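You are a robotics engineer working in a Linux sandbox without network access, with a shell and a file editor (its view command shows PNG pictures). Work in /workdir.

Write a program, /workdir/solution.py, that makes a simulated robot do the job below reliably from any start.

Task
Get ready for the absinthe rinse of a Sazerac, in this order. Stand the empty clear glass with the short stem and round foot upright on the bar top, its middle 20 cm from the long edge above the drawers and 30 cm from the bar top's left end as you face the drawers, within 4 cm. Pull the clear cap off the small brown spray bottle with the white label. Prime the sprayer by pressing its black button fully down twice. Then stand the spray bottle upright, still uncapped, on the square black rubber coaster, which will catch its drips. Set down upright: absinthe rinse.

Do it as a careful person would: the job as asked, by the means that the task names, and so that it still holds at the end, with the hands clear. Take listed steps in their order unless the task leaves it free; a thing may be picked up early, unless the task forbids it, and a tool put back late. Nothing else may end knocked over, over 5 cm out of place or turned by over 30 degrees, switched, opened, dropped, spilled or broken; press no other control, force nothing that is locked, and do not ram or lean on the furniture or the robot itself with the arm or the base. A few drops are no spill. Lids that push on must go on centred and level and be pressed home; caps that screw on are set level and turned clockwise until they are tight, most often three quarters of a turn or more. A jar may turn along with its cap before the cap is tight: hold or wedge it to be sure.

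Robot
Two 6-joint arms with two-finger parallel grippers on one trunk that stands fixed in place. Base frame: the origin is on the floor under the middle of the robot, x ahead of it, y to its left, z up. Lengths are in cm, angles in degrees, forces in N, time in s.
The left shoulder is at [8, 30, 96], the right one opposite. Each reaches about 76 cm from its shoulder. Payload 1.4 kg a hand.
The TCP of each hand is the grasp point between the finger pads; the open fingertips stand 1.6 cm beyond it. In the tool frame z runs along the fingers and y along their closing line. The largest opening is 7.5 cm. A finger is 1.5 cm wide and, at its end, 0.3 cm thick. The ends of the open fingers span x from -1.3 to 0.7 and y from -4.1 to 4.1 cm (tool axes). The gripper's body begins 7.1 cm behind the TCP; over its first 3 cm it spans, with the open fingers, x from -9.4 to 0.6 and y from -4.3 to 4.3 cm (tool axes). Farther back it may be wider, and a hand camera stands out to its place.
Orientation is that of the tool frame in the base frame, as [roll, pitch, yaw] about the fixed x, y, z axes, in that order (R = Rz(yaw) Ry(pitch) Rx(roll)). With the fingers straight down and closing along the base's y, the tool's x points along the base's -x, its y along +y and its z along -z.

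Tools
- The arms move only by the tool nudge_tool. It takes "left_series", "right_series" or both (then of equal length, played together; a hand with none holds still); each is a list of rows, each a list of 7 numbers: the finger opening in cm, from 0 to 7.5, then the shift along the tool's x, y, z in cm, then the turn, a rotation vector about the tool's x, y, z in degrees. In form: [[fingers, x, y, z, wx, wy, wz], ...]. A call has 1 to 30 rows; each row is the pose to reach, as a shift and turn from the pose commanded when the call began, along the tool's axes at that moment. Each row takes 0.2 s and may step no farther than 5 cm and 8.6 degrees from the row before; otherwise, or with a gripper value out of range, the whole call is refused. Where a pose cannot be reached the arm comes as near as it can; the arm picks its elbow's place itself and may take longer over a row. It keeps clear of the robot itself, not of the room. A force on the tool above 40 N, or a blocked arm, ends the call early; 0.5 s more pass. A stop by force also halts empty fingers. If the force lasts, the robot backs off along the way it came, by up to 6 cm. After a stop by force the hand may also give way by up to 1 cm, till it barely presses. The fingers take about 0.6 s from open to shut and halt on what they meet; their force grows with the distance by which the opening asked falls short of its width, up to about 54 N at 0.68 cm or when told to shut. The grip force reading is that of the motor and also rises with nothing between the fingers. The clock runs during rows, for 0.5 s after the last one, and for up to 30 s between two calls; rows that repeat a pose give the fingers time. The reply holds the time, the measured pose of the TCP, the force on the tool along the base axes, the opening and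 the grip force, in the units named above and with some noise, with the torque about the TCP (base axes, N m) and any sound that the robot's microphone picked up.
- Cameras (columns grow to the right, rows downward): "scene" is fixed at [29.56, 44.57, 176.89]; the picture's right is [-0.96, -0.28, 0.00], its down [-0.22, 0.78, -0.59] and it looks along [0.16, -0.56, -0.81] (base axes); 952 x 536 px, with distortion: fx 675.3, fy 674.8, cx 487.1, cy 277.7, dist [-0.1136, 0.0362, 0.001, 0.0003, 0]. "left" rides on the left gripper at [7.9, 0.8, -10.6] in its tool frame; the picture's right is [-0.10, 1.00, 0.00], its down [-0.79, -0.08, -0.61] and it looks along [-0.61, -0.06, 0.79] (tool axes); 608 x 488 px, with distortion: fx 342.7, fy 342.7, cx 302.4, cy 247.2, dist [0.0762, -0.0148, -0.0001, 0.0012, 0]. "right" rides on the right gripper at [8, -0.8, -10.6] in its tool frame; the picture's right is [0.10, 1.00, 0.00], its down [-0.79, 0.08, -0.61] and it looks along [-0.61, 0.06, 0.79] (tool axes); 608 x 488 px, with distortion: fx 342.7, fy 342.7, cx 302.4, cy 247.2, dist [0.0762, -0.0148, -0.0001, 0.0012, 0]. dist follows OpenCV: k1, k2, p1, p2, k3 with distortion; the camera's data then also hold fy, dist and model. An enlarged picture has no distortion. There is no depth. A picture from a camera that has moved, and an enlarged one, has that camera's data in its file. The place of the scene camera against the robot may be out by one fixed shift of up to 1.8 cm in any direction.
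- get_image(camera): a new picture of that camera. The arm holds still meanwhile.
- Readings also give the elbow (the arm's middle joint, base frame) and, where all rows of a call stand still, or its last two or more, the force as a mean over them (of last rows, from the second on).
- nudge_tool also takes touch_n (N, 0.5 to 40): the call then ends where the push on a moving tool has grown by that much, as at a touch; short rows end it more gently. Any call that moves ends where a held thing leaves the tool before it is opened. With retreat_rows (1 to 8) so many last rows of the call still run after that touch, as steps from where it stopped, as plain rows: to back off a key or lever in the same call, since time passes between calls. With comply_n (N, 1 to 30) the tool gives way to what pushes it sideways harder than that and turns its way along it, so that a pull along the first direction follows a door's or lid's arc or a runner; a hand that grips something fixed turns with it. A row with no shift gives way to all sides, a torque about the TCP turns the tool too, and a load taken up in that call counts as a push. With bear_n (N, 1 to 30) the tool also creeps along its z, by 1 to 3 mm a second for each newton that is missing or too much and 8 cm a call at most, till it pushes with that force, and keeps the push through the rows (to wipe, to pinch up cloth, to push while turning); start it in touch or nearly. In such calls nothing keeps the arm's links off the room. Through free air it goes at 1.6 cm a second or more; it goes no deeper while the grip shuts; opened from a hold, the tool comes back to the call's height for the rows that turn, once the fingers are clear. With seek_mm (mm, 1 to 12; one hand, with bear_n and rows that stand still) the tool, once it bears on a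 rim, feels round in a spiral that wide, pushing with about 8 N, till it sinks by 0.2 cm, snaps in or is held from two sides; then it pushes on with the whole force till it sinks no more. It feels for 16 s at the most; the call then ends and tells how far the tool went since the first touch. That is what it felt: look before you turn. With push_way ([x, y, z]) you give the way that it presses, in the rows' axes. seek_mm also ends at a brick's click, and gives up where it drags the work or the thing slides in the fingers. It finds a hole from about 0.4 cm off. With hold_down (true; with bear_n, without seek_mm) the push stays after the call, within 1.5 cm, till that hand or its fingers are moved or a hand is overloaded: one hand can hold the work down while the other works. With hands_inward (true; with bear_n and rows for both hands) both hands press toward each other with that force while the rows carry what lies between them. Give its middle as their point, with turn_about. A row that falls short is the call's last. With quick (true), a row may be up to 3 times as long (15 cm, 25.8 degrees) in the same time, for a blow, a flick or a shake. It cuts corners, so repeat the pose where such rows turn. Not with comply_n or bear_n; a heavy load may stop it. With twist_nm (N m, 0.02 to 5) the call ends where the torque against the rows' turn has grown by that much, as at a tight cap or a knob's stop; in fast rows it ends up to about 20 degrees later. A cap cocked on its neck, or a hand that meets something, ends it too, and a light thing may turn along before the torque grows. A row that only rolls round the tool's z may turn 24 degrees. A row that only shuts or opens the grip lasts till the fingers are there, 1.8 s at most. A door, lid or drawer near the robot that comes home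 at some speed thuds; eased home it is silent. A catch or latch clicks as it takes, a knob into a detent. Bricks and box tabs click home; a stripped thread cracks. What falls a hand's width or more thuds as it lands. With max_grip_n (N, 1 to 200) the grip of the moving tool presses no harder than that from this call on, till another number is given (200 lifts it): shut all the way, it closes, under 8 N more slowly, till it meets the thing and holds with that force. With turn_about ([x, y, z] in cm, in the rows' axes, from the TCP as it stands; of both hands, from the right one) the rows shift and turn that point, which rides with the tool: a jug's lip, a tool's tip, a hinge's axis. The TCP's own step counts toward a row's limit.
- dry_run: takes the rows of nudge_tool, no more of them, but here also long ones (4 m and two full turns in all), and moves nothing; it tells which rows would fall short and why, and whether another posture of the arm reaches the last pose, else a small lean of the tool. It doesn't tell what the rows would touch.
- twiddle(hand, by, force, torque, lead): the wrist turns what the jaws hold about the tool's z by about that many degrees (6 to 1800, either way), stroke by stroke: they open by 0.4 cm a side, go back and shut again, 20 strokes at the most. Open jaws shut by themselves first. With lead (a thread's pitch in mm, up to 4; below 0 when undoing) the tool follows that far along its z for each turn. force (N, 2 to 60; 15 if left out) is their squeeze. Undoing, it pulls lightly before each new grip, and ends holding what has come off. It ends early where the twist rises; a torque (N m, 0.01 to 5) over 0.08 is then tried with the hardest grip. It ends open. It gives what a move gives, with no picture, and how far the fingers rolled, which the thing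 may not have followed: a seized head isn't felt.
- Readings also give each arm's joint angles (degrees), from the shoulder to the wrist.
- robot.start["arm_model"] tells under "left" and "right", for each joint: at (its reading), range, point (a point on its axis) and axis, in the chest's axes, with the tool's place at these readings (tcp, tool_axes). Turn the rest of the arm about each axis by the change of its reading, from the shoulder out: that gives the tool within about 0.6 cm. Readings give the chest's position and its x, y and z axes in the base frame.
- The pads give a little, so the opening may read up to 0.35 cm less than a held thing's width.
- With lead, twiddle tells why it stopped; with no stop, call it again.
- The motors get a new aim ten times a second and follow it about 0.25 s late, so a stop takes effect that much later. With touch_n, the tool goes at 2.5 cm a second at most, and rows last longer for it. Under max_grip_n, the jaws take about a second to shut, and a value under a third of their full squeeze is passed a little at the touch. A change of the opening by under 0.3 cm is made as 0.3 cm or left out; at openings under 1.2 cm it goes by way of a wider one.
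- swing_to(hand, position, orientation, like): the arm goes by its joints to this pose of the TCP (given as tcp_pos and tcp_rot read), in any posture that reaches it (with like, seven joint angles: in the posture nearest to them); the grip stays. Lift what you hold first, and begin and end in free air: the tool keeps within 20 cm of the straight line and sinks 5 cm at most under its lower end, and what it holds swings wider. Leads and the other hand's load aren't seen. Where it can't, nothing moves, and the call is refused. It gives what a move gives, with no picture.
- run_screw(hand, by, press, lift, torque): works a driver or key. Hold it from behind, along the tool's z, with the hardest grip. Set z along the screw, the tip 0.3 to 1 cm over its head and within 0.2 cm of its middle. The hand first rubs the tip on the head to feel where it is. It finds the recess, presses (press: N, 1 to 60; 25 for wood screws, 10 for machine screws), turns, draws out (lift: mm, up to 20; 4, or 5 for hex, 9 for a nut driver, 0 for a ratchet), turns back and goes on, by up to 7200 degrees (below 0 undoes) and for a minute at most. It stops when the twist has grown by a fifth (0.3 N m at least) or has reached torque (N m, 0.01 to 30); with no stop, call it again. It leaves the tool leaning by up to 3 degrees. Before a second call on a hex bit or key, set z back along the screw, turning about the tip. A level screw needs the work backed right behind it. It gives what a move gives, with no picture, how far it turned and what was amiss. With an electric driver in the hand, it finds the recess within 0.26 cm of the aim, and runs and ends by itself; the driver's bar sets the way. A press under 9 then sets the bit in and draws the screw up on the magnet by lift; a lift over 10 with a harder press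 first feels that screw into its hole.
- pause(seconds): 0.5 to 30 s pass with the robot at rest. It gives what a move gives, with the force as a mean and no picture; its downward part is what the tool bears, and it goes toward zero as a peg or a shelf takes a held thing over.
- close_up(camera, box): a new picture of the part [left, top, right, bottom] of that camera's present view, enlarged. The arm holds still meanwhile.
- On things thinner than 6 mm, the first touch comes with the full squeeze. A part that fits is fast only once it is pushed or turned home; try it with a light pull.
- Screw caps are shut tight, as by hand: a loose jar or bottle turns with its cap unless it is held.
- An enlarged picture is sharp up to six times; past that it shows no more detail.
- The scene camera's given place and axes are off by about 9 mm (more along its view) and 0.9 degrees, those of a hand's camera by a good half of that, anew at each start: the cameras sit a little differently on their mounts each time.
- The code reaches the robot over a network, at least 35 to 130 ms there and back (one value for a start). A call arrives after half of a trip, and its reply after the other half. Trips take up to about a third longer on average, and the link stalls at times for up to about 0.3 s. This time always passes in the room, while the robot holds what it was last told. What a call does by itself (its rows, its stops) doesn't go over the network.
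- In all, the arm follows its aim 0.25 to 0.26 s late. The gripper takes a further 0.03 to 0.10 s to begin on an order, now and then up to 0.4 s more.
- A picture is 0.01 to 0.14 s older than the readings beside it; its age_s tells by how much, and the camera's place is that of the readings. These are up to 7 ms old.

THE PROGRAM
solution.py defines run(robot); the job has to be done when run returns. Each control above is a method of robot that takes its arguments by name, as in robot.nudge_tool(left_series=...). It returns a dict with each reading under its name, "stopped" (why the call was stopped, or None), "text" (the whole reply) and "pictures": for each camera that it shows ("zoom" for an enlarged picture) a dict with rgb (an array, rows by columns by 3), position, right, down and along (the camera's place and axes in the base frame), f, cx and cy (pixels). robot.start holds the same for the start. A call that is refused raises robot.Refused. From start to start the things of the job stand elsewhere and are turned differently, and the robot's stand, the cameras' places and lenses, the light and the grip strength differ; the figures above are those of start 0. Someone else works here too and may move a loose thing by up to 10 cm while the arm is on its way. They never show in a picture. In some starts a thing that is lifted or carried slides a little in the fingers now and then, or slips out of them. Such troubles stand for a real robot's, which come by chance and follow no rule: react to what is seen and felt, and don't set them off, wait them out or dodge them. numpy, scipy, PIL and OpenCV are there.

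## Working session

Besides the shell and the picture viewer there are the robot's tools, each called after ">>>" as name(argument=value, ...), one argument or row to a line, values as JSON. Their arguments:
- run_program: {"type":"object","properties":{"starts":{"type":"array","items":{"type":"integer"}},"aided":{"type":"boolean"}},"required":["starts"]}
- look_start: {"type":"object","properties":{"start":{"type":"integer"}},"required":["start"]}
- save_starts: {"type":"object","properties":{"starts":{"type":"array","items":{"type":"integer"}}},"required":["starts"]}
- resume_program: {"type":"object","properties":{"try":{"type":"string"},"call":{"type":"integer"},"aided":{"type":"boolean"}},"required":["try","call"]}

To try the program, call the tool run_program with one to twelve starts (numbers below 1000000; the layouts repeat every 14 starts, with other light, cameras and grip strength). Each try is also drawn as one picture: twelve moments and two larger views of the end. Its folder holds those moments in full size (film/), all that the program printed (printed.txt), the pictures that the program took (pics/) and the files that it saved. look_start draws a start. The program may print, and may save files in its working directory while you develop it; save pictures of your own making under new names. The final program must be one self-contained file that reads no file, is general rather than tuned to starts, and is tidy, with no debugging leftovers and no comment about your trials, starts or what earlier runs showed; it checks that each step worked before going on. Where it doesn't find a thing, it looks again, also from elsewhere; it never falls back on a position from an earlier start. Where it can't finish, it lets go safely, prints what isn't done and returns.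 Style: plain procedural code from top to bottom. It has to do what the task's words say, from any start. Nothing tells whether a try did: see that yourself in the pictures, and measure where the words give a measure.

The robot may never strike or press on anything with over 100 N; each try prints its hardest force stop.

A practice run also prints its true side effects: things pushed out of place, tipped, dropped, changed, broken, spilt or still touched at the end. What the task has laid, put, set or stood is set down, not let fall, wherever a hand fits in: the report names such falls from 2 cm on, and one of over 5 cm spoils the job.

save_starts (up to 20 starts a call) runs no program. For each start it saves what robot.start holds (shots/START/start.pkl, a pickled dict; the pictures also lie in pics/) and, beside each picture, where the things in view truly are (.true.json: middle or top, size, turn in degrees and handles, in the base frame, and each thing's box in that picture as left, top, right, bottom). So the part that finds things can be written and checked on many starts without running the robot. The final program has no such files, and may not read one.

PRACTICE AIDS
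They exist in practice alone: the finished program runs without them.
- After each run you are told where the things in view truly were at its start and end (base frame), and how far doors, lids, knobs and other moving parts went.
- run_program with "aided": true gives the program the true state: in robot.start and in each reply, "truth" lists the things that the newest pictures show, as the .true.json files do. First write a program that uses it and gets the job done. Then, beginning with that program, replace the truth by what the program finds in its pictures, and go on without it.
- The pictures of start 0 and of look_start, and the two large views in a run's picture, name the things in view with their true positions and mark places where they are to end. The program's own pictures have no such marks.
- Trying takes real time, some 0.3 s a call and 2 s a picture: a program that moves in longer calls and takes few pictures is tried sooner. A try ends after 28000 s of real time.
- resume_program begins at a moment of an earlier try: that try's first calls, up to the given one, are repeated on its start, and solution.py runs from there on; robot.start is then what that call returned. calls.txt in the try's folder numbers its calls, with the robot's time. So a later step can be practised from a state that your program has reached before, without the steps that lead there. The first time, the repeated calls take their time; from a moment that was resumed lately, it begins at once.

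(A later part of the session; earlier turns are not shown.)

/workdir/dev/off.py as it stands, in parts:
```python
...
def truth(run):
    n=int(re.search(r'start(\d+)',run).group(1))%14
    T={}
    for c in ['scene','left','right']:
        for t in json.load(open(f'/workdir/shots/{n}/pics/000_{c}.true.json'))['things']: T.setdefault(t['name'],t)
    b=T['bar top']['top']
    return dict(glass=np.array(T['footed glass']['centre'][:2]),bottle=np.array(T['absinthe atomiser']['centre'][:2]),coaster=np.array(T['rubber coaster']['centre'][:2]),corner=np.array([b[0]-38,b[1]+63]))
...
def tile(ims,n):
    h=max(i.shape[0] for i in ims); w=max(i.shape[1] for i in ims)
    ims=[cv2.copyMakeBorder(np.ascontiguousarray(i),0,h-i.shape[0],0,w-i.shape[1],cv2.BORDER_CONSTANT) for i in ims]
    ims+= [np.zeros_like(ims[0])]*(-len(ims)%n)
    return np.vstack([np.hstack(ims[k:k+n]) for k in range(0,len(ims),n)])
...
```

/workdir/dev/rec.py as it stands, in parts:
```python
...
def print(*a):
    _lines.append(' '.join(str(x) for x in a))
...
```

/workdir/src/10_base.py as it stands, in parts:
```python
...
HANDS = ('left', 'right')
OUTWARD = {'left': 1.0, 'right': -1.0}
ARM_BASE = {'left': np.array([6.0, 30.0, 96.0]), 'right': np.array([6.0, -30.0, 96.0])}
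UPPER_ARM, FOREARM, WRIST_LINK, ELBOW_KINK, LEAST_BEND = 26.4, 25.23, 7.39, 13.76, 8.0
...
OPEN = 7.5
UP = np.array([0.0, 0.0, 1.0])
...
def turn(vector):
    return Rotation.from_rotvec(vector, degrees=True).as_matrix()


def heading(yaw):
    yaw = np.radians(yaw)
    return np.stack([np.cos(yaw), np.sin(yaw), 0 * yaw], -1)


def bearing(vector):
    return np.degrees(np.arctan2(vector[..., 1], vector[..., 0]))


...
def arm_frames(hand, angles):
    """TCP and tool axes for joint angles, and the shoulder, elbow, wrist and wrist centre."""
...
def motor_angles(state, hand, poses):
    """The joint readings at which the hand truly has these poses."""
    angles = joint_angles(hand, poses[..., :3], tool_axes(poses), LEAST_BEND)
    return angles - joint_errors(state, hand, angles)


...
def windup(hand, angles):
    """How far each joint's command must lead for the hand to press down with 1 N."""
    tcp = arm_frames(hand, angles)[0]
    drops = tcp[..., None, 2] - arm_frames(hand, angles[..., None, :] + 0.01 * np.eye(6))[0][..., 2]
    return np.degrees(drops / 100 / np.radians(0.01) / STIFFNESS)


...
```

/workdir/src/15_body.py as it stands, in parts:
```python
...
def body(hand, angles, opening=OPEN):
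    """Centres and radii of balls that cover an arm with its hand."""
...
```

```bash
cd /workdir && cat > src/40_plan.py <<'E'


# ---------------------------------------------------------------- planning

RADIUS = {'glass': 3.85, 'bottle': 1.95, 'cap': 1.0, 'coaster': 6.0}
HEIGHT = {'glass': 11.6, 'bottle': 12.3, 'cap': 2.3}
JOINT_LIMITS = np.array([[-150, -88, ELBOW_KINK + LEAST_BEND, -88, -88, -118], [150, 118, 145, 88, 88, 118]])
PARKED = {hand: np.array([30.0 * OUTWARD[hand], -35, 110, 82, 0, 0]) for hand in HANDS}
OTHER = dict(zip(HANDS, HANDS[::-1]))
SKEWS = np.arange(-70.0, 71.0, 10.0)
CARRY, HOVER, EXTRA_TRIP = 2.5, 0.6, 120.0

# A hold: the hand's tilt, the TCP's height over the thing's foot and how far it stays short of its axis, from how
# far back the hand comes in and how wide open, the most it bears down, and what the hold costs in a plan.
HOLD_FIELDS = ('tilt', 'height', 'short', 'stand_off', 'opening', 'load', 'cost')
GLASS_HOLDS = [dict(zip(HOLD_FIELDS, (tilt, height, short, 7.0, OPEN, 0.0, cost)))
               for tilt, height, short, cost in ((65, 6.1, 0.9, 0), (70, 7.1, 1.0, 25), (75, 8.3, 1.1, 150))]
BODY_HOLD = dict(zip(HOLD_FIELDS, (67, 6.3, 0.6, 5.5, OPEN, 34.0, 0)))
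CAP_HOLD = dict(zip(HOLD_FIELDS, (50, 11.8, 0.65, 4.0, 3.0, -32.0, 0)))
CAP_DOWN_HOLD = dict(CAP_HOLD, height=CAP_HOLD['height'] - 10.05, load=0.0)
BUTTON_HOLD = dict(zip(HOLD_FIELDS, (78, 12.3, 0.1, 4.0, 0.0, 36.0, 0)))
HOLDS = {'glass': GLASS_HOLDS, 'bottle': [BODY_HOLD]}


def hold_pose(hold, base, yaw, back=0.0, up=0.0):
    """The hand's pose for a hold on a thing that stands at `base`."""
    yaw = np.asarray(yaw, float)
    tcp = base + (hold['height'] + up) * UP - (hold['short'] + back) * heading(yaw)
    return np.concatenate([tcp, np.stack([yaw, np.full(yaw.shape, hold['tilt'])], -1)], -1)


def raised(hand, angles, rise=16.0):
    """The arm leaned back from these angles until its wrist has risen by about `rise`."""
    wrist = arm_frames(hand, angles)[2][2]
    lean = np.degrees(rise / np.linalg.norm((wrist - ARM_BASE[hand])[..., :2], axis=-1, keepdims=True))
    return np.minimum(angles + lean * [0, -1, 0, 1, 0, 0], JOINT_LIMITS[1] - 3)


def gaps(centres, radii, base, name):
    """Distances from balls to a thing that stands at `base`."""
    offsets = centres - base
    beside = np.hypot(offsets[..., 0], offsets[..., 1]) - RADIUS[name]
    return np.hypot(np.maximum(beside, 0), np.maximum(offsets[..., 2] - HEIGHT[name], 0)) - radii


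def arm_room(hand, angles, opening, things):
    """How clear the arm stays of the things and of the other arm, which is parked."""
    centres, radii = body(hand, angles, opening)
    parked = arm_frames(OTHER[hand], PARKED[OTHER[hand]])[0]
    room = np.linalg.norm((centres - parked)[..., :2], axis=-1) - radii - 11
    for name in things.keys() & HEIGHT.keys():
        room = np.minimum(room, gaps(centres, radii, things[name], name))
    return room.min(-1)


def joint_room(angles):
    """How clear the joints stay of their limits, with 3 degrees counted as 1 cm."""
    return np.minimum(angles - JOINT_LIMITS[0], JOINT_LIMITS[1] - angles).min(-1) / 3


def floor_room(bases, name, things):
    """How clear a thing at each of `bases` stays of the other things."""
    return np.min([np.linalg.norm((bases - place)[..., :2], axis=-1) - RADIUS[name] - RADIUS[other]
                   for other, place in things.items()] + [np.full(bases.shape[:-1], 99.0)], 0)


def price(room):
    return np.where(room > 0.7, 400 * np.exp(-np.maximum(room, 0)), np.inf)


def without(things, *names):
    return {name: place for name, place in things.items() if name not in names}


def docking(state, hand, hold, bases, yaws, things):
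    """What it costs to come down beside each of `bases`, go in at its yaw and bear on the hold."""
    costs = np.full(len(bases), np.inf)
    held, clear = (motor_angles(state, hand, hold_pose(hold, bases, yaws, *offset))
                   for offset in ((0, 0), (hold['stand_off'], HOVER)))
    reached = np.minimum(joint_room(held), joint_room(clear)) > 0.7
    held, clear = held[reached], clear[reached]
    stretch = joint_room(np.stack([held, clear, held + hold['load'] * windup(hand, held)])).min(0)
    way = np.concatenate([np.linspace(held, clear, 3), np.linspace(clear, raised(hand, clear), 5)[1:4]])
    costs[reached] = (hold['cost'] + price(stretch) + price(arm_room(hand, way, hold['opening'], things).min(0))
                      + 0.2 * np.abs(held[:, 4]))
    return costs


def bar_spots(state, name):
    """A lattice of places on the front part of the bar top, clear of its borders."""
    margin = RADIUS[name] + 3
    depth, along = np.mgrid[margin:42:2.0, margin:115:2.0].reshape(2, -1, 1)
    return state['corner'] + depth * heading(state['bar_yaw']) - along * heading(state['bar_yaw'] + 90)


def roadmap(state, hand, hold, name, spots, things):
    """For one hand and hold: what it costs to carry the thing from each of the first two spots to all spots and yaws."""
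    bases, skews = np.repeat(spots, len(SKEWS), 0), np.tile(SKEWS, len(spots))
    yaws = bearing(bases - ARM_BASE[hand]) + skews
    angles = motor_angles(state, hand, hold_pose(hold, bases, yaws))
    nodes = np.flatnonzero(joint_room(angles) > 0.3)
    carried = motor_angles(state, hand, hold_pose(hold, bases[nodes], yaws[nodes], up=CARRY / 2))
    room = np.minimum(arm_room(hand, carried, 2 * RADIUS[name], things),
                      floor_room(bases[nodes], name, without(things, 'coaster')))
    toll = 1 + price(room) / 15 + 6 * np.exp(-joint_room(angles[nodes]))
    nodes, toll = nodes[np.isfinite(toll)], toll[np.isfinite(toll)]
    dock = np.full(len(bases), np.inf)
    dock[nodes] = docking(state, hand, hold, bases[nodes], yaws[nodes], things)
    points = np.column_stack([bases[nodes, :2], skews[nodes] / 5])
    a, b = cKDTree(points).query_pairs(3.5, output_type='ndarray').T
    weights = (np.linalg.norm(points[a] - points[b], axis=1) + 0.01) * (toll[a] + toll[b]) / 2
    ends = np.flatnonzero(np.isfinite(dock[:2 * len(SKEWS)]))
    graph = csr_matrix((np.concatenate([weights, weights, dock[ends]]),
                        (np.concatenate([nodes[a], nodes[b], len(bases) + ends // len(SKEWS)]),
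                         np.concatenate([nodes[b], nodes[a], ends]))), shape=(len(bases) + 2,) * 2)
    costs, previous = csgraph.dijkstra(graph, indices=[len(bases), len(bases) + 1], return_predecessors=True)
    return {'hand': hand, 'hold': hold, 'bases': bases, 'yaws': yaws, 'dock': dock, 'previous': previous,
            'costs': (costs[:, :-2] + dock).reshape(2, len(spots), len(SKEWS))}


def chart(state, name, target, things):
    """All spots, the first two being the thing's place and `target`; the roadmaps; and the cost from both to each."""
    spots = bar_spots(state, name)
    spots = np.vstack([state['at'][name], target, spots])
    maps = [roadmap(state, hand, hold, name, spots, things) for hand in HANDS for hold in HOLDS[name]]
    costs = np.min([each['costs'] for each in maps], (0, 3)) + EXTRA_TRIP
    costs[:, 2:] += price(floor_room(spots[2:], name, things))
    costs[0, 0] = costs[1, 1] = 0.0
    return spots, maps, costs


def trip(maps, end, spot):
    """The cheapest way to carry the thing from the first or second spot to another one."""
    best = min(maps, key=lambda each: each['costs'][end, spot].min())
    nodes = [spot * len(SKEWS) + best['costs'][end, spot].argmin()]
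    while 0 <= best['previous'][end, nodes[0]] < len(best['bases']):
        nodes.insert(0, best['previous'][end, nodes[0]])
    return {'hand': best['hand'], 'hold': best['hold'], 'bases': best['bases'][nodes], 'yaws': best['yaws'][nodes]}


def trips_to(state, name, target, things):
    """The cost and the trips that take a thing to `target`: one, or two with a change of grip or hand between."""
    _, maps, costs = chart(state, name, target, things)
    spot = 1 + costs[:, 1:].sum(0).argmin()
    if not np.isfinite(costs[:, spot].sum()):
        return np.inf, []
    return costs[:, spot].sum(), [trip(maps, 0, spot)] + [trip(maps, 1, spot)] * int(spot != 1)


def trip_aside(state, name, carried, trips):
    """The cost and the trip that take a thing out of the way of the trips of another."""
    spots, maps, costs = chart(state, name, state['at'][name], without(state['at'], name))
    room = np.full(len(spots), 99.0)
    for each in trips:
        for base, yaw in zip(each['bases'], each['yaws']):
            poses = [hold_pose(each['hold'], base, yaw, back) for back in (0, each['hold']['stand_off'])]
            balls = body(each['hand'], motor_angles(state, each['hand'], np.array(poses)))
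            room = np.min([room, gaps(*balls, spots[:, None, None], name).min((1, 2)),
                           floor_room(spots, name, {carried: base})], 0)
    totals = (costs[0] + price(room / 1.5))[2:]
    return totals.min(), trip(maps, 0, 2 + totals.argmin())


def next_trip(state, name, target):
    """Which thing to carry next, and how, so that `name` gets to `target`."""
    things = without(state['at'], name)
    cost, trips = trips_to(state, name, target, things)
    if name == 'glass' and cost > 3 * EXTRA_TRIP:
        free_cost, free_trips = trips_to(state, name, target, without(things, 'bottle'))
        extra, aside = trip_aside(state, 'bottle', name, free_trips)
        if free_cost + extra < cost:
            return 'bottle', aside
    return name, trips[0] if trips else None


def work_plan(state):
    """Where one hand can hold the bottle while the other faces it: the hand, its yaw, and the trip there, if any."""
    things = without(state['at'], 'bottle')
    spots, maps, costs = chart(state, 'bottle', state['at']['coaster'], things)
    costs[1, 0] = np.inf if floor_room(spots[0], 'bottle', things) < 0.3 else costs[1, 0]
    costs[0, 1] = np.inf
    totals = np.array([each['dock'] + np.repeat(costs[0] + np.minimum(costs[1], 1000) / 2, len(SKEWS)) for each in maps])
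    for each, total in zip(maps, totals):
        nodes = np.isfinite(total)
        for hold in (CAP_HOLD, BUTTON_HOLD):
            total[nodes] += docking(state, OTHER[each['hand']], hold, each['bases'][nodes], each['yaws'][nodes] + 180,
                                    things)
    which, node = np.unravel_index(totals.argmin(), totals.shape)
    if not np.isfinite(totals[which, node]):
        return None
    spot = node // len(SKEWS)
    return maps[which]['hand'], maps[which]['yaws'][node], trip(maps, 0, spot) if spot else None


def cap_place(state, hand, yaw):
    """A free place for the cap on the side of the hand that holds it, and the hand's yaw there."""
    spots = bar_spots(state, 'cap')
    bottle, coaster = state['at']['bottle'], state['at']['coaster']
    spots = spots[(spots - bottle) @ heading(yaw) < -8]
    bases = np.repeat(spots, len(SKEWS), 0)
    yaws = bearing(bases - ARM_BASE[hand]) + np.tile(SKEWS, len(spots))
    lane = np.linalg.norm(bases[:, None] - np.linspace(bottle, coaster, 8), axis=2).min(1)
    costs = (docking(state, hand, CAP_DOWN_HOLD, bases, yaws, state['at']) + price(floor_room(bases, 'cap', state['at']))
             + 400 * np.exp(-lane / 5) + np.linalg.norm(bases - bottle, axis=1))
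    return (bases[costs.argmin()], yaws[costs.argmin()]) if np.isfinite(costs.min()) else None
E
cat > dev/tplan.py <<'E'
exec(open('/workdir/dev/off.py').read())
def layout(n,seed=None):
    T=truth(f'start{n}'); rng=np.random.default_rng(seed); a=0 if seed is None else rng.uniform(-3,3); R=turn(a*UP)
    S={'offsets':{h:np.zeros(6) for h in HANDS},'sag':np.zeros(3),'at':{k:R@np.array([*T[k],93.]) for k in ('glass','bottle','coaster')},'corner':R@np.array([*T['corner']-[0,1.5],93.]),'bar_yaw':a}
    S['goal']=S['corner']+20*heading(a)-30*heading(a+90)
    if seed is not None and seed%2:
        for _ in range(100):
            k=rng.choice(['glass','bottle','coaster']); p=S['at'][k]+rng.uniform(4,10)*heading(rng.uniform(0,360))
            if floor_room(p,k,without(S['at'],k))>2 and 6<(p-S['corner'])@heading(a)<44 and min(np.linalg.norm((p-ARM_BASE[h])[:2]) for h in HANDS)<73: S['at'][k]=p; break
    return S
def desc(nm,t): return '%s %s t%d (%.0f,%.0f)y%d->(%.0f,%.0f)y%d n%d'%(nm,t['hand'][0],t['hold']['tilt'],*t['bases'][0,:2],t['yaws'][0],*t['bases'][-1,:2],t['yaws'][-1],len(t['yaws']))
def simulate(S,log):
    for _ in range(5):
        if np.linalg.norm(S['at']['glass']-S['goal'])<1: break
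        nm,t=next_trip(S,'glass',S['goal'])
        if t is None: log.append('NO GLASS PLAN'); return False
        log.append(desc(nm,t)); S['at'][nm]=t['bases'][-1]
    else: log.append('LOOP'); return False
    for _ in range(3):
        w=work_plan(S)
        if w is None: log.append('NO WORK'); return False
        if w[2] is None: break
        log.append(desc('bottle',w[2])); S['at']['bottle']=w[2]['bases'][-1]
    else: log.append('LOOP2'); return False
    h,yaw,_=w; g=OTHER[h]; B=S['at']['bottle']
    log.append('hold %s y%d q %s cap q %s press q %s'%(h[0],yaw,*[motor_angles(S,a,hold_pose(b,B,c)).round() for a,b,c in((h,BODY_HOLD,yaw),(g,CAP_HOLD,yaw+180),(g,BUTTON_HOLD,yaw+180))]))
    c=cap_place(S,g,yaw+180)
    if c is None: log.append('NO CAP'); return False
    S['at']['cap']=c[0]; log.append('cap (%.0f,%.0f) y%d'%(*c[0][:2],c[1]))
    for _ in range(3):
        if np.linalg.norm(S['at']['bottle']-S['at']['coaster'])<1: return True
        nm,t=next_trip(S,'bottle',S['at']['coaster'])
        if t is None: log.append('NO FINAL'); return False
        log.append(desc(nm,t)); S['at'][nm]=t['bases'][-1]
    return False
if __name__=='__main__':
    for a in sys.argv[1:]:
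        n,*seed=map(int,a.split(':')); t0=time.time(); log=[]; S=layout(n,*seed); ok=simulate(S,log); print(a,ok,'%.0fs'%(time.time()-t0),' | '.join(log),flush=True)
E
OMP_NUM_THREADS=1 python dev/tplan.py 0 1 2 3 4 5 6 > /tmp/a.txt 2>&1 & OMP_NUM_THREADS=1 python dev/tplan.py 7 8 9 10 11 12 13 > /tmp/b.txt 2>&1; wait; cat /tmp/a.txt /tmp/b.txt
```

```text
0 True 2s glass l t70 (67,-8)y-22->(57,22)y-29 n17 | hold r y101 q [ 27.  45.  55.  47.  62. -54.] cap q [-18.  25.  67.  58. -42.  49.] press q [-12.  14. 102.   3. -64.  26.] | cap (51,36) y6 | bottle l t67 (48,7)y-9->(44,-10)y-46 n9
1 True 2s glass l t65 (62,0)y-18->(57,26)y-63 n23 | bottle r t67 (54,18)y65->(44,14)y49 n6 | hold r y109 q [ 35.  53.  42.  52.  62. -53.] cap q [-11.   9.  88.  53. -42.  48.] press q [ -3.  -1. 118.   2. -65.  27.] | cap (51,40) y13 | bottle r t67 (44,14)y49->(45,0)y37 n8
2 True 3s glass l t70 (74,5)y-20->(52,32)y31 n20 | bottle l t67 (62,22)y51->(43,-7)y-45 n15 | hold r y91 q [ 13.  18.  96.  41.  65. -63.] cap q [-36.  34.  54.  56. -37.  40.] press q [-31.  20.  96.  -4. -55.  18.] | cap (68,14) y-14 | bottle l t67 (43,-7)y-45->(51,4)y-30 n6
3 True 3s glass r t65 (58,-43)y-14->(50,4)y27 n24 | glass l t65 (50,4)y-41->(57,-4)y-83 n6 | bottle r t67 (53,-11)y62->(42,-10)y78 n7 | hold r y88 q [  9.  14. 101.  43.  65. -66.] cap q [-40.  39.  46.  59. -37.  39.] press q [-35.  23.  92.  -3. -55.  18.] | cap (49,10) y-24 | bottle r t67 (42,-10)y-21->(56,-30)y0 n11
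4 True 3s glass r t65 (51,-26)y-24->(52,12)y42 n19 | bottle r t67 (67,-13)y15->(41,3)y23 n14 | hold r y103 q [ 26.  27.  85.  41.  64. -59.] cap q [-28.  11.  87.  44. -35.  36.] press q [-22.   1. 119.  -9. -54.  17.] | cap (52,28) y-3 | bottle l t67 (41,3)y1->(39,-12)y-51 n8
5 False 2s glass r t65 (67,-3)y23->(52,22)y38 n13 | NO WORK
6 True 4s bottle r t67 (58,4)y33->(58,-26)y3 n16 | glass r t70 (74,-6)y19->(68,6)y30 n7 | glass l t65 (68,6)y-21->(67,16)y-12 n6 | bottle r t67 (58,-26)y3->(52,6)y37 n17 | hold r y97 q [ 24.  54.  39.  53.  62. -53.] cap q [-17.  43.  37.  73. -44.  54.] press q [-12.  25.  85.  12. -67.  30.] | cap (55,28) y-1 | bottle r t67 (52,6)y37->(58,-8)y22 n8
7 True 2s glass r t65 (66,-11)y27->(57,16)y22 n25 | bottle l t67 (53,-1)y-33->(46,-2)y-39 n5 | hold r y94 q [ 18.  28.  82.  41.  64. -59.] cap q [-29.  32.  56.  58. -39.  44.] press q [-24.  19.  96.  -1. -59.  21.] | cap (47,22) y-30 | bottle l t67 (46,-2)y-39->(50,-16)y-46 n7
8 True 3s glass l t65 (64,4)y5->(52,32)y31 n15 | bottle l t67 (68,14)y-13->(45,-11)y-46 n14 | hold l y-106 q [-33.  49.  48.  50. -62.  54.] cap q [ 13.  13.  83.  53.  41. -48.] press q [  6.   3. 114.   1.  64. -26.] | cap (56,-30) y0 | bottle l t67 (45,-11)y-46->(45,2)y-35 n7
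9 True 3s glass l t65 (59,15)y-16->(52,42)y-15 n14 | bottle l t67 (62,34)y63->(43,15)y27 n11 | hold r y110 q [ 37.  53.  41.  52.  62. -53.] cap q [ -9.   6.  91.  52. -42.  48.] press q [ -2.  -4. 120.   3. -65.  27.] | cap (54,28) y-2 | bottle r t67 (43,15)y50->(46,1)y38 n8
10 True 5s bottle r t67 (58,-4)y26->(58,-24)y6 n11 | glass r t65 (69,-3)y23->(57,16)y42 n10 | bottle r t67 (58,-24)y6->(44,6)y43 n16 | hold r y103 q [ 28.  36.  71.  43.  63. -56.] cap q [-22.  15.  81.  50. -39.  42.] press q [-15.   5. 113.  -4. -59.  21.] | cap (51,30) y0 | bottle r t67 (44,6)y43->(49,-7)y28 n7
11 True 2s glass r t65 (76,-24)y4->(57,6)y-14 n25 | bottle r t67 (59,-1)y79->(44,-4)y74 n9 | hold r y94 q [ 16.  23.  90.  41.  64. -61.] cap q [-33.  30.  60.  54. -38.  41.] press q [-27.  17.  99.  -4. -57.  19.] | cap (49,18) y-15 | bottle r t67 (44,-4)y64->(65,-15)y13 n11
12 True 3s glass r t65 (72,-14)y13->(44,10)y46 n24 | glass l t65 (44,10)y-68->(57,6)y-74 n8 | bottle r t67 (53,-2)y60->(44,-2)y66 n6 | hold r y96 q [ 19.  25.  87.  41.  64. -60.] cap q [-31.  26.  66.  52. -38.  40.] press q [-25.  14. 103.  -5. -57.  19.] | cap (51,20) y-11 | bottle l t67 (44,-2)y-40->(54,-11)y-30 n6
13 True 3s glass l t65 (68,-4)y-28->(52,32)y31 n18 | bottle l t67 (63,21)y40->(41,-9)y-48 n16 | hold r y90 q [ 10.  13. 102.  43.  65. -66.] cap q [-40.  32.  57.  53. -36.  37.] press q [-35.  19.  97.  -6. -53.  16.] | cap (64,-0) y-27 | bottle l t67 (41,-9)y-48->(46,3)y-33 n7
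```

```bash
cd /workdir && python - <<'E'
s=open('src/40_plan.py').read()
a=s.index("def trip_aside"); b=s.index("def cap_place")
s=s[:a]+'''def berth(spots, name, carried, trips):
    """How clear a thing at each of the spots would stay of the trips of another."""
    room = np.full(len(spots), 99.0)
    for each in trips:
        for base, yaw in zip(each['bases'], each['yaws']):
            poses = [hold_pose(each['hold'], base, yaw, back) for back in (0, each['hold']['stand_off'])]
            balls = body(each['hand'], motor_angles(state, each['hand'], np.array(poses)))
            room = np.min([room, gaps(*balls, spots[:, None, None], name).min((1, 2)),
                           floor_room(spots, name, {carried: base})], 0)
    return room


def work_chart(state, things):
    """The bottle's chart, and by hand, spot and yaw the cost of holding it there with the other hand facing it."""
    spots, maps, costs = chart(state, 'bottle', things['coaster'], things)
    work = np.array([each['dock'] for each in maps])
    for each, own in zip(maps, work):
        nodes = np.isfinite(own) & (floor_room(each['bases'], 'bottle', things) > 0)
        own[~nodes] = np.inf
        for hold in (CAP_HOLD, BUTTON_HOLD):
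            own[nodes] += docking(state, OTHER[each['hand']], hold, each['bases'][nodes], each['yaws'][nodes] + 180, things)
    return maps, costs, work.reshape(len(maps), len(spots), -1) + np.minimum(costs[1], 1000)[:, None] / 2


def work_plan(state):
    """The hand that is to hold the bottle for the other, its yaw, and the trip to a fit spot if one is needed first."""
    maps, costs, work = work_chart(state, without(state['at'], 'bottle'))
    totals = work + costs[0, :, None]
    if not np.isfinite(totals.min()):
        raise RuntimeError('there is no place where both hands can work on the bottle')
    which, spot, skew = np.unravel_index(totals.argmin(), totals.shape)
    return maps[which]['hand'], maps[which]['yaws'][spot * len(SKEWS) + skew], trip(maps, 0, spot) if spot else None


def glass_plan(state):
    """What to carry next, and how, to get the glass to its goal: the bottle, if that is or would get in the way."""
    things = without(state['at'], 'glass')
    cost, trips = trips_to(state, 'glass', state['goal'], things)
    free_cost, free_trips = trips_to(state, 'glass', state['goal'], without(things, 'bottle'))
    _, later, work = work_chart(state, dict(without(things, 'bottle'), glass=state['goal']))
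    work = work.min((0, 2))
    spots, maps, first = chart(state, 'bottle', things['coaster'], without(state['at'], 'bottle'))
    aside = (first[0] + price(berth(state, spots, 'bottle', 'glass', free_trips) / 1.5)
             + np.minimum(work, work.min() + later[1]))[2:]
    if free_cost + aside.min() + EXTRA_TRIP < cost + (later[0] + work).min():
        return 'bottle', trip(maps, 0, 2 + aside.argmin())
    if not trips:
        raise RuntimeError('the glass cannot be carried to its place')
    return 'glass', trips[0]


'''+s[b:]
s=s.replace("def berth(spots,","def berth(state, spots,")
s=s.replace("(67, 6.3, 0.6, 5.5, OPEN, 34.0, 0)","(67, 6.3, 0.6, 5.5, 6.4, 34.0, 0)").replace("(78, 12.3, 0.1, 4.0, 0.0, 36.0, 0)","(78, 13.2, 0.1, 4.0, 0.0, 36.0, 0)")
s=s.replace("+ 400 * np.exp(-lane / 5) + np.linalg.norm(bases - bottle, axis=1))","+ 300 * np.exp(-lane / 4) + 2 * np.linalg.norm(bases - bottle, axis=1))")
s=s.replace("""    return (bases[costs.argmin()], yaws[costs.argmin()]) if np.isfinite(costs.min()) else None
""","""    if not np.isfinite(costs.min()):
        raise RuntimeError('there is no free place for the cap')
    return bases[costs.argmin()], yaws[costs.argmin()]
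""")
open('src/40_plan.py','w').write(s)
s=open('dev/tplan.py').read()
s=s.replace("nm,t=next_trip(S,'glass',S['goal'])","nm,t=glass_plan(S)").replace("nm,t=next_trip(S,'bottle',S['at']['coaster'])","nm='bottle'; t=(trips_to(S,'bottle',S['at']['coaster'],without(S['at'],'bottle'))[1] or [None])[0]")
s=s.replace("ok=simulate(S,log); print(","\n        try: ok=simulate(S,log)\n        except RuntimeError as e: ok=False; log.append(str(e)+str(S['at']))\n        print(")
s=s.replace("""log.append('hold %s y%d q %s cap q %s press q %s'%(h[0],yaw,*[motor_angles(S,a,hold_pose(b,B,c)).round() for a,b,c in((h,BODY_HOLD,yaw),(g,CAP_HOLD,yaw+180),(g,BUTTON_HOLD,yaw+180))]))""","log.append('hold %s y%d'%(h[0],yaw))")
open('dev/tplan.py','w').write(s)
E
OMP_NUM_THREADS=1 python dev/tplan.py 0 1 2 3 4 5 6 > /tmp/a.txt 2>&1 & OMP_NUM_THREADS=1 python dev/tplan.py 7 8 9 10 11 12 13 > /tmp/b.txt 2>&1; wait; cat /tmp/a.txt /tmp/b.txt
```

```text
0 True 4s glass l t70 (67,-8)y-22->(57,22)y-29 n17 | hold r y101 | cap (45,20) y14 | bottle l t67 (48,7)y-9->(44,-10)y-46 n9
1 True 4s glass l t65 (62,0)y-18->(57,26)y-63 n23 | bottle r t67 (54,18)y65->(44,14)y49 n6 | hold r y109 | cap (43,28) y-42 | bottle r t67 (44,14)y49->(45,0)y37 n8
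2 True 5s glass l t70 (74,5)y-20->(52,32)y31 n20 | bottle l t67 (62,22)y51->(43,-7)y-45 n15 | hold r y91 | cap (36,4) y-71 | bottle r t67 (43,-7)y71->(51,4)y36 n6
3 True 6s bottle r t67 (53,-11)y22->(42,8)y46 n10 | glass r t65 (58,-43)y-14->(57,-4)y27 n20 | hold l y-92 | cap (69,-14) y24 | bottle r t67 (42,8)y46->(56,-30)y0 n20
4 True 5s glass r t65 (51,-26)y-24->(52,12)y42 n19 | bottle r t67 (67,-13)y15->(41,3)y23 n14 | hold r y103 | cap (36,16) y-75 | bottle l t67 (41,3)y1->(39,-12)y-51 n8
5 True 8s bottle l t67 (61,17)y-13->(37,-19)y-58 n19 | glass r t65 (67,-3)y3->(52,22)y48 n13 | hold l y-108 | cap (50,-32) y-3 | bottle l t67 (37,-19)y-58->(42,-5)y-44 n8
6 True 6s bottle r t67 (58,4)y33->(58,-24)y6 n15 | glass r t70 (74,-6)y19->(68,6)y30 n7 | glass l t65 (68,6)y-21->(67,16)y-12 n6 | bottle r t67 (58,-24)y6->(52,6)y37 n16 | hold r y97 | cap (53,20) y-11 | bottle r t67 (52,6)y37->(58,-8)y22 n8
7 True 4s glass r t65 (66,-11)y27->(57,16)y22 n25 | bottle l t67 (53,-1)y-33->(46,-2)y-39 n5 | hold r y94 | cap (45,10) y-26 | bottle l t67 (46,-2)y-39->(50,-16)y-46 n7
8 True 5s glass l t65 (64,4)y5->(52,32)y31 n15 | bottle l t67 (68,14)y-13->(45,-11)y-46 n14 | hold l y-106 | cap (52,-24) y6 | bottle l t67 (45,-11)y-46->(45,2)y-35 n7
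9 True 5s glass l t65 (59,15)y-16->(52,42)y-15 n14 | bottle l t67 (62,34)y63->(43,15)y27 n11 | hold r y110 | cap (50,28) y-3 | bottle r t67 (43,15)y50->(46,1)y38 n8
10 True 7s bottle l t67 (58,-4)y-23->(42,-18)y-53 n9 | glass r t65 (69,-3)y3->(57,16)y42 n10 | hold l y-103 | cap (51,-32) y-1 | bottle l t67 (42,-18)y-53->(49,-7)y-40 n7
11 True 6s bottle r t67 (59,-1)y29->(42,14)y50 n9 | glass r t65 (76,-24)y4->(57,6)y35 n16 | hold r y100 | cap (51,26) y-4 | bottle r t67 (42,14)y50->(65,-15)y13 n16
12 True 6s bottle r t67 (53,-2)y30->(42,14)y50 n9 | glass r t65 (72,-14)y13->(57,6)y35 n11 | hold r y100 | cap (51,26) y-4 | bottle r t67 (42,14)y50->(54,-11)y21 n14
13 True 4s glass l t65 (68,-4)y-28->(52,32)y31 n18 | bottle l t67 (63,21)y40->(41,-9)y-48 n16 | hold r y90 | cap (62,-0) y-28 | bottle l t67 (41,-9)y-48->(46,3)y-33 n7
```

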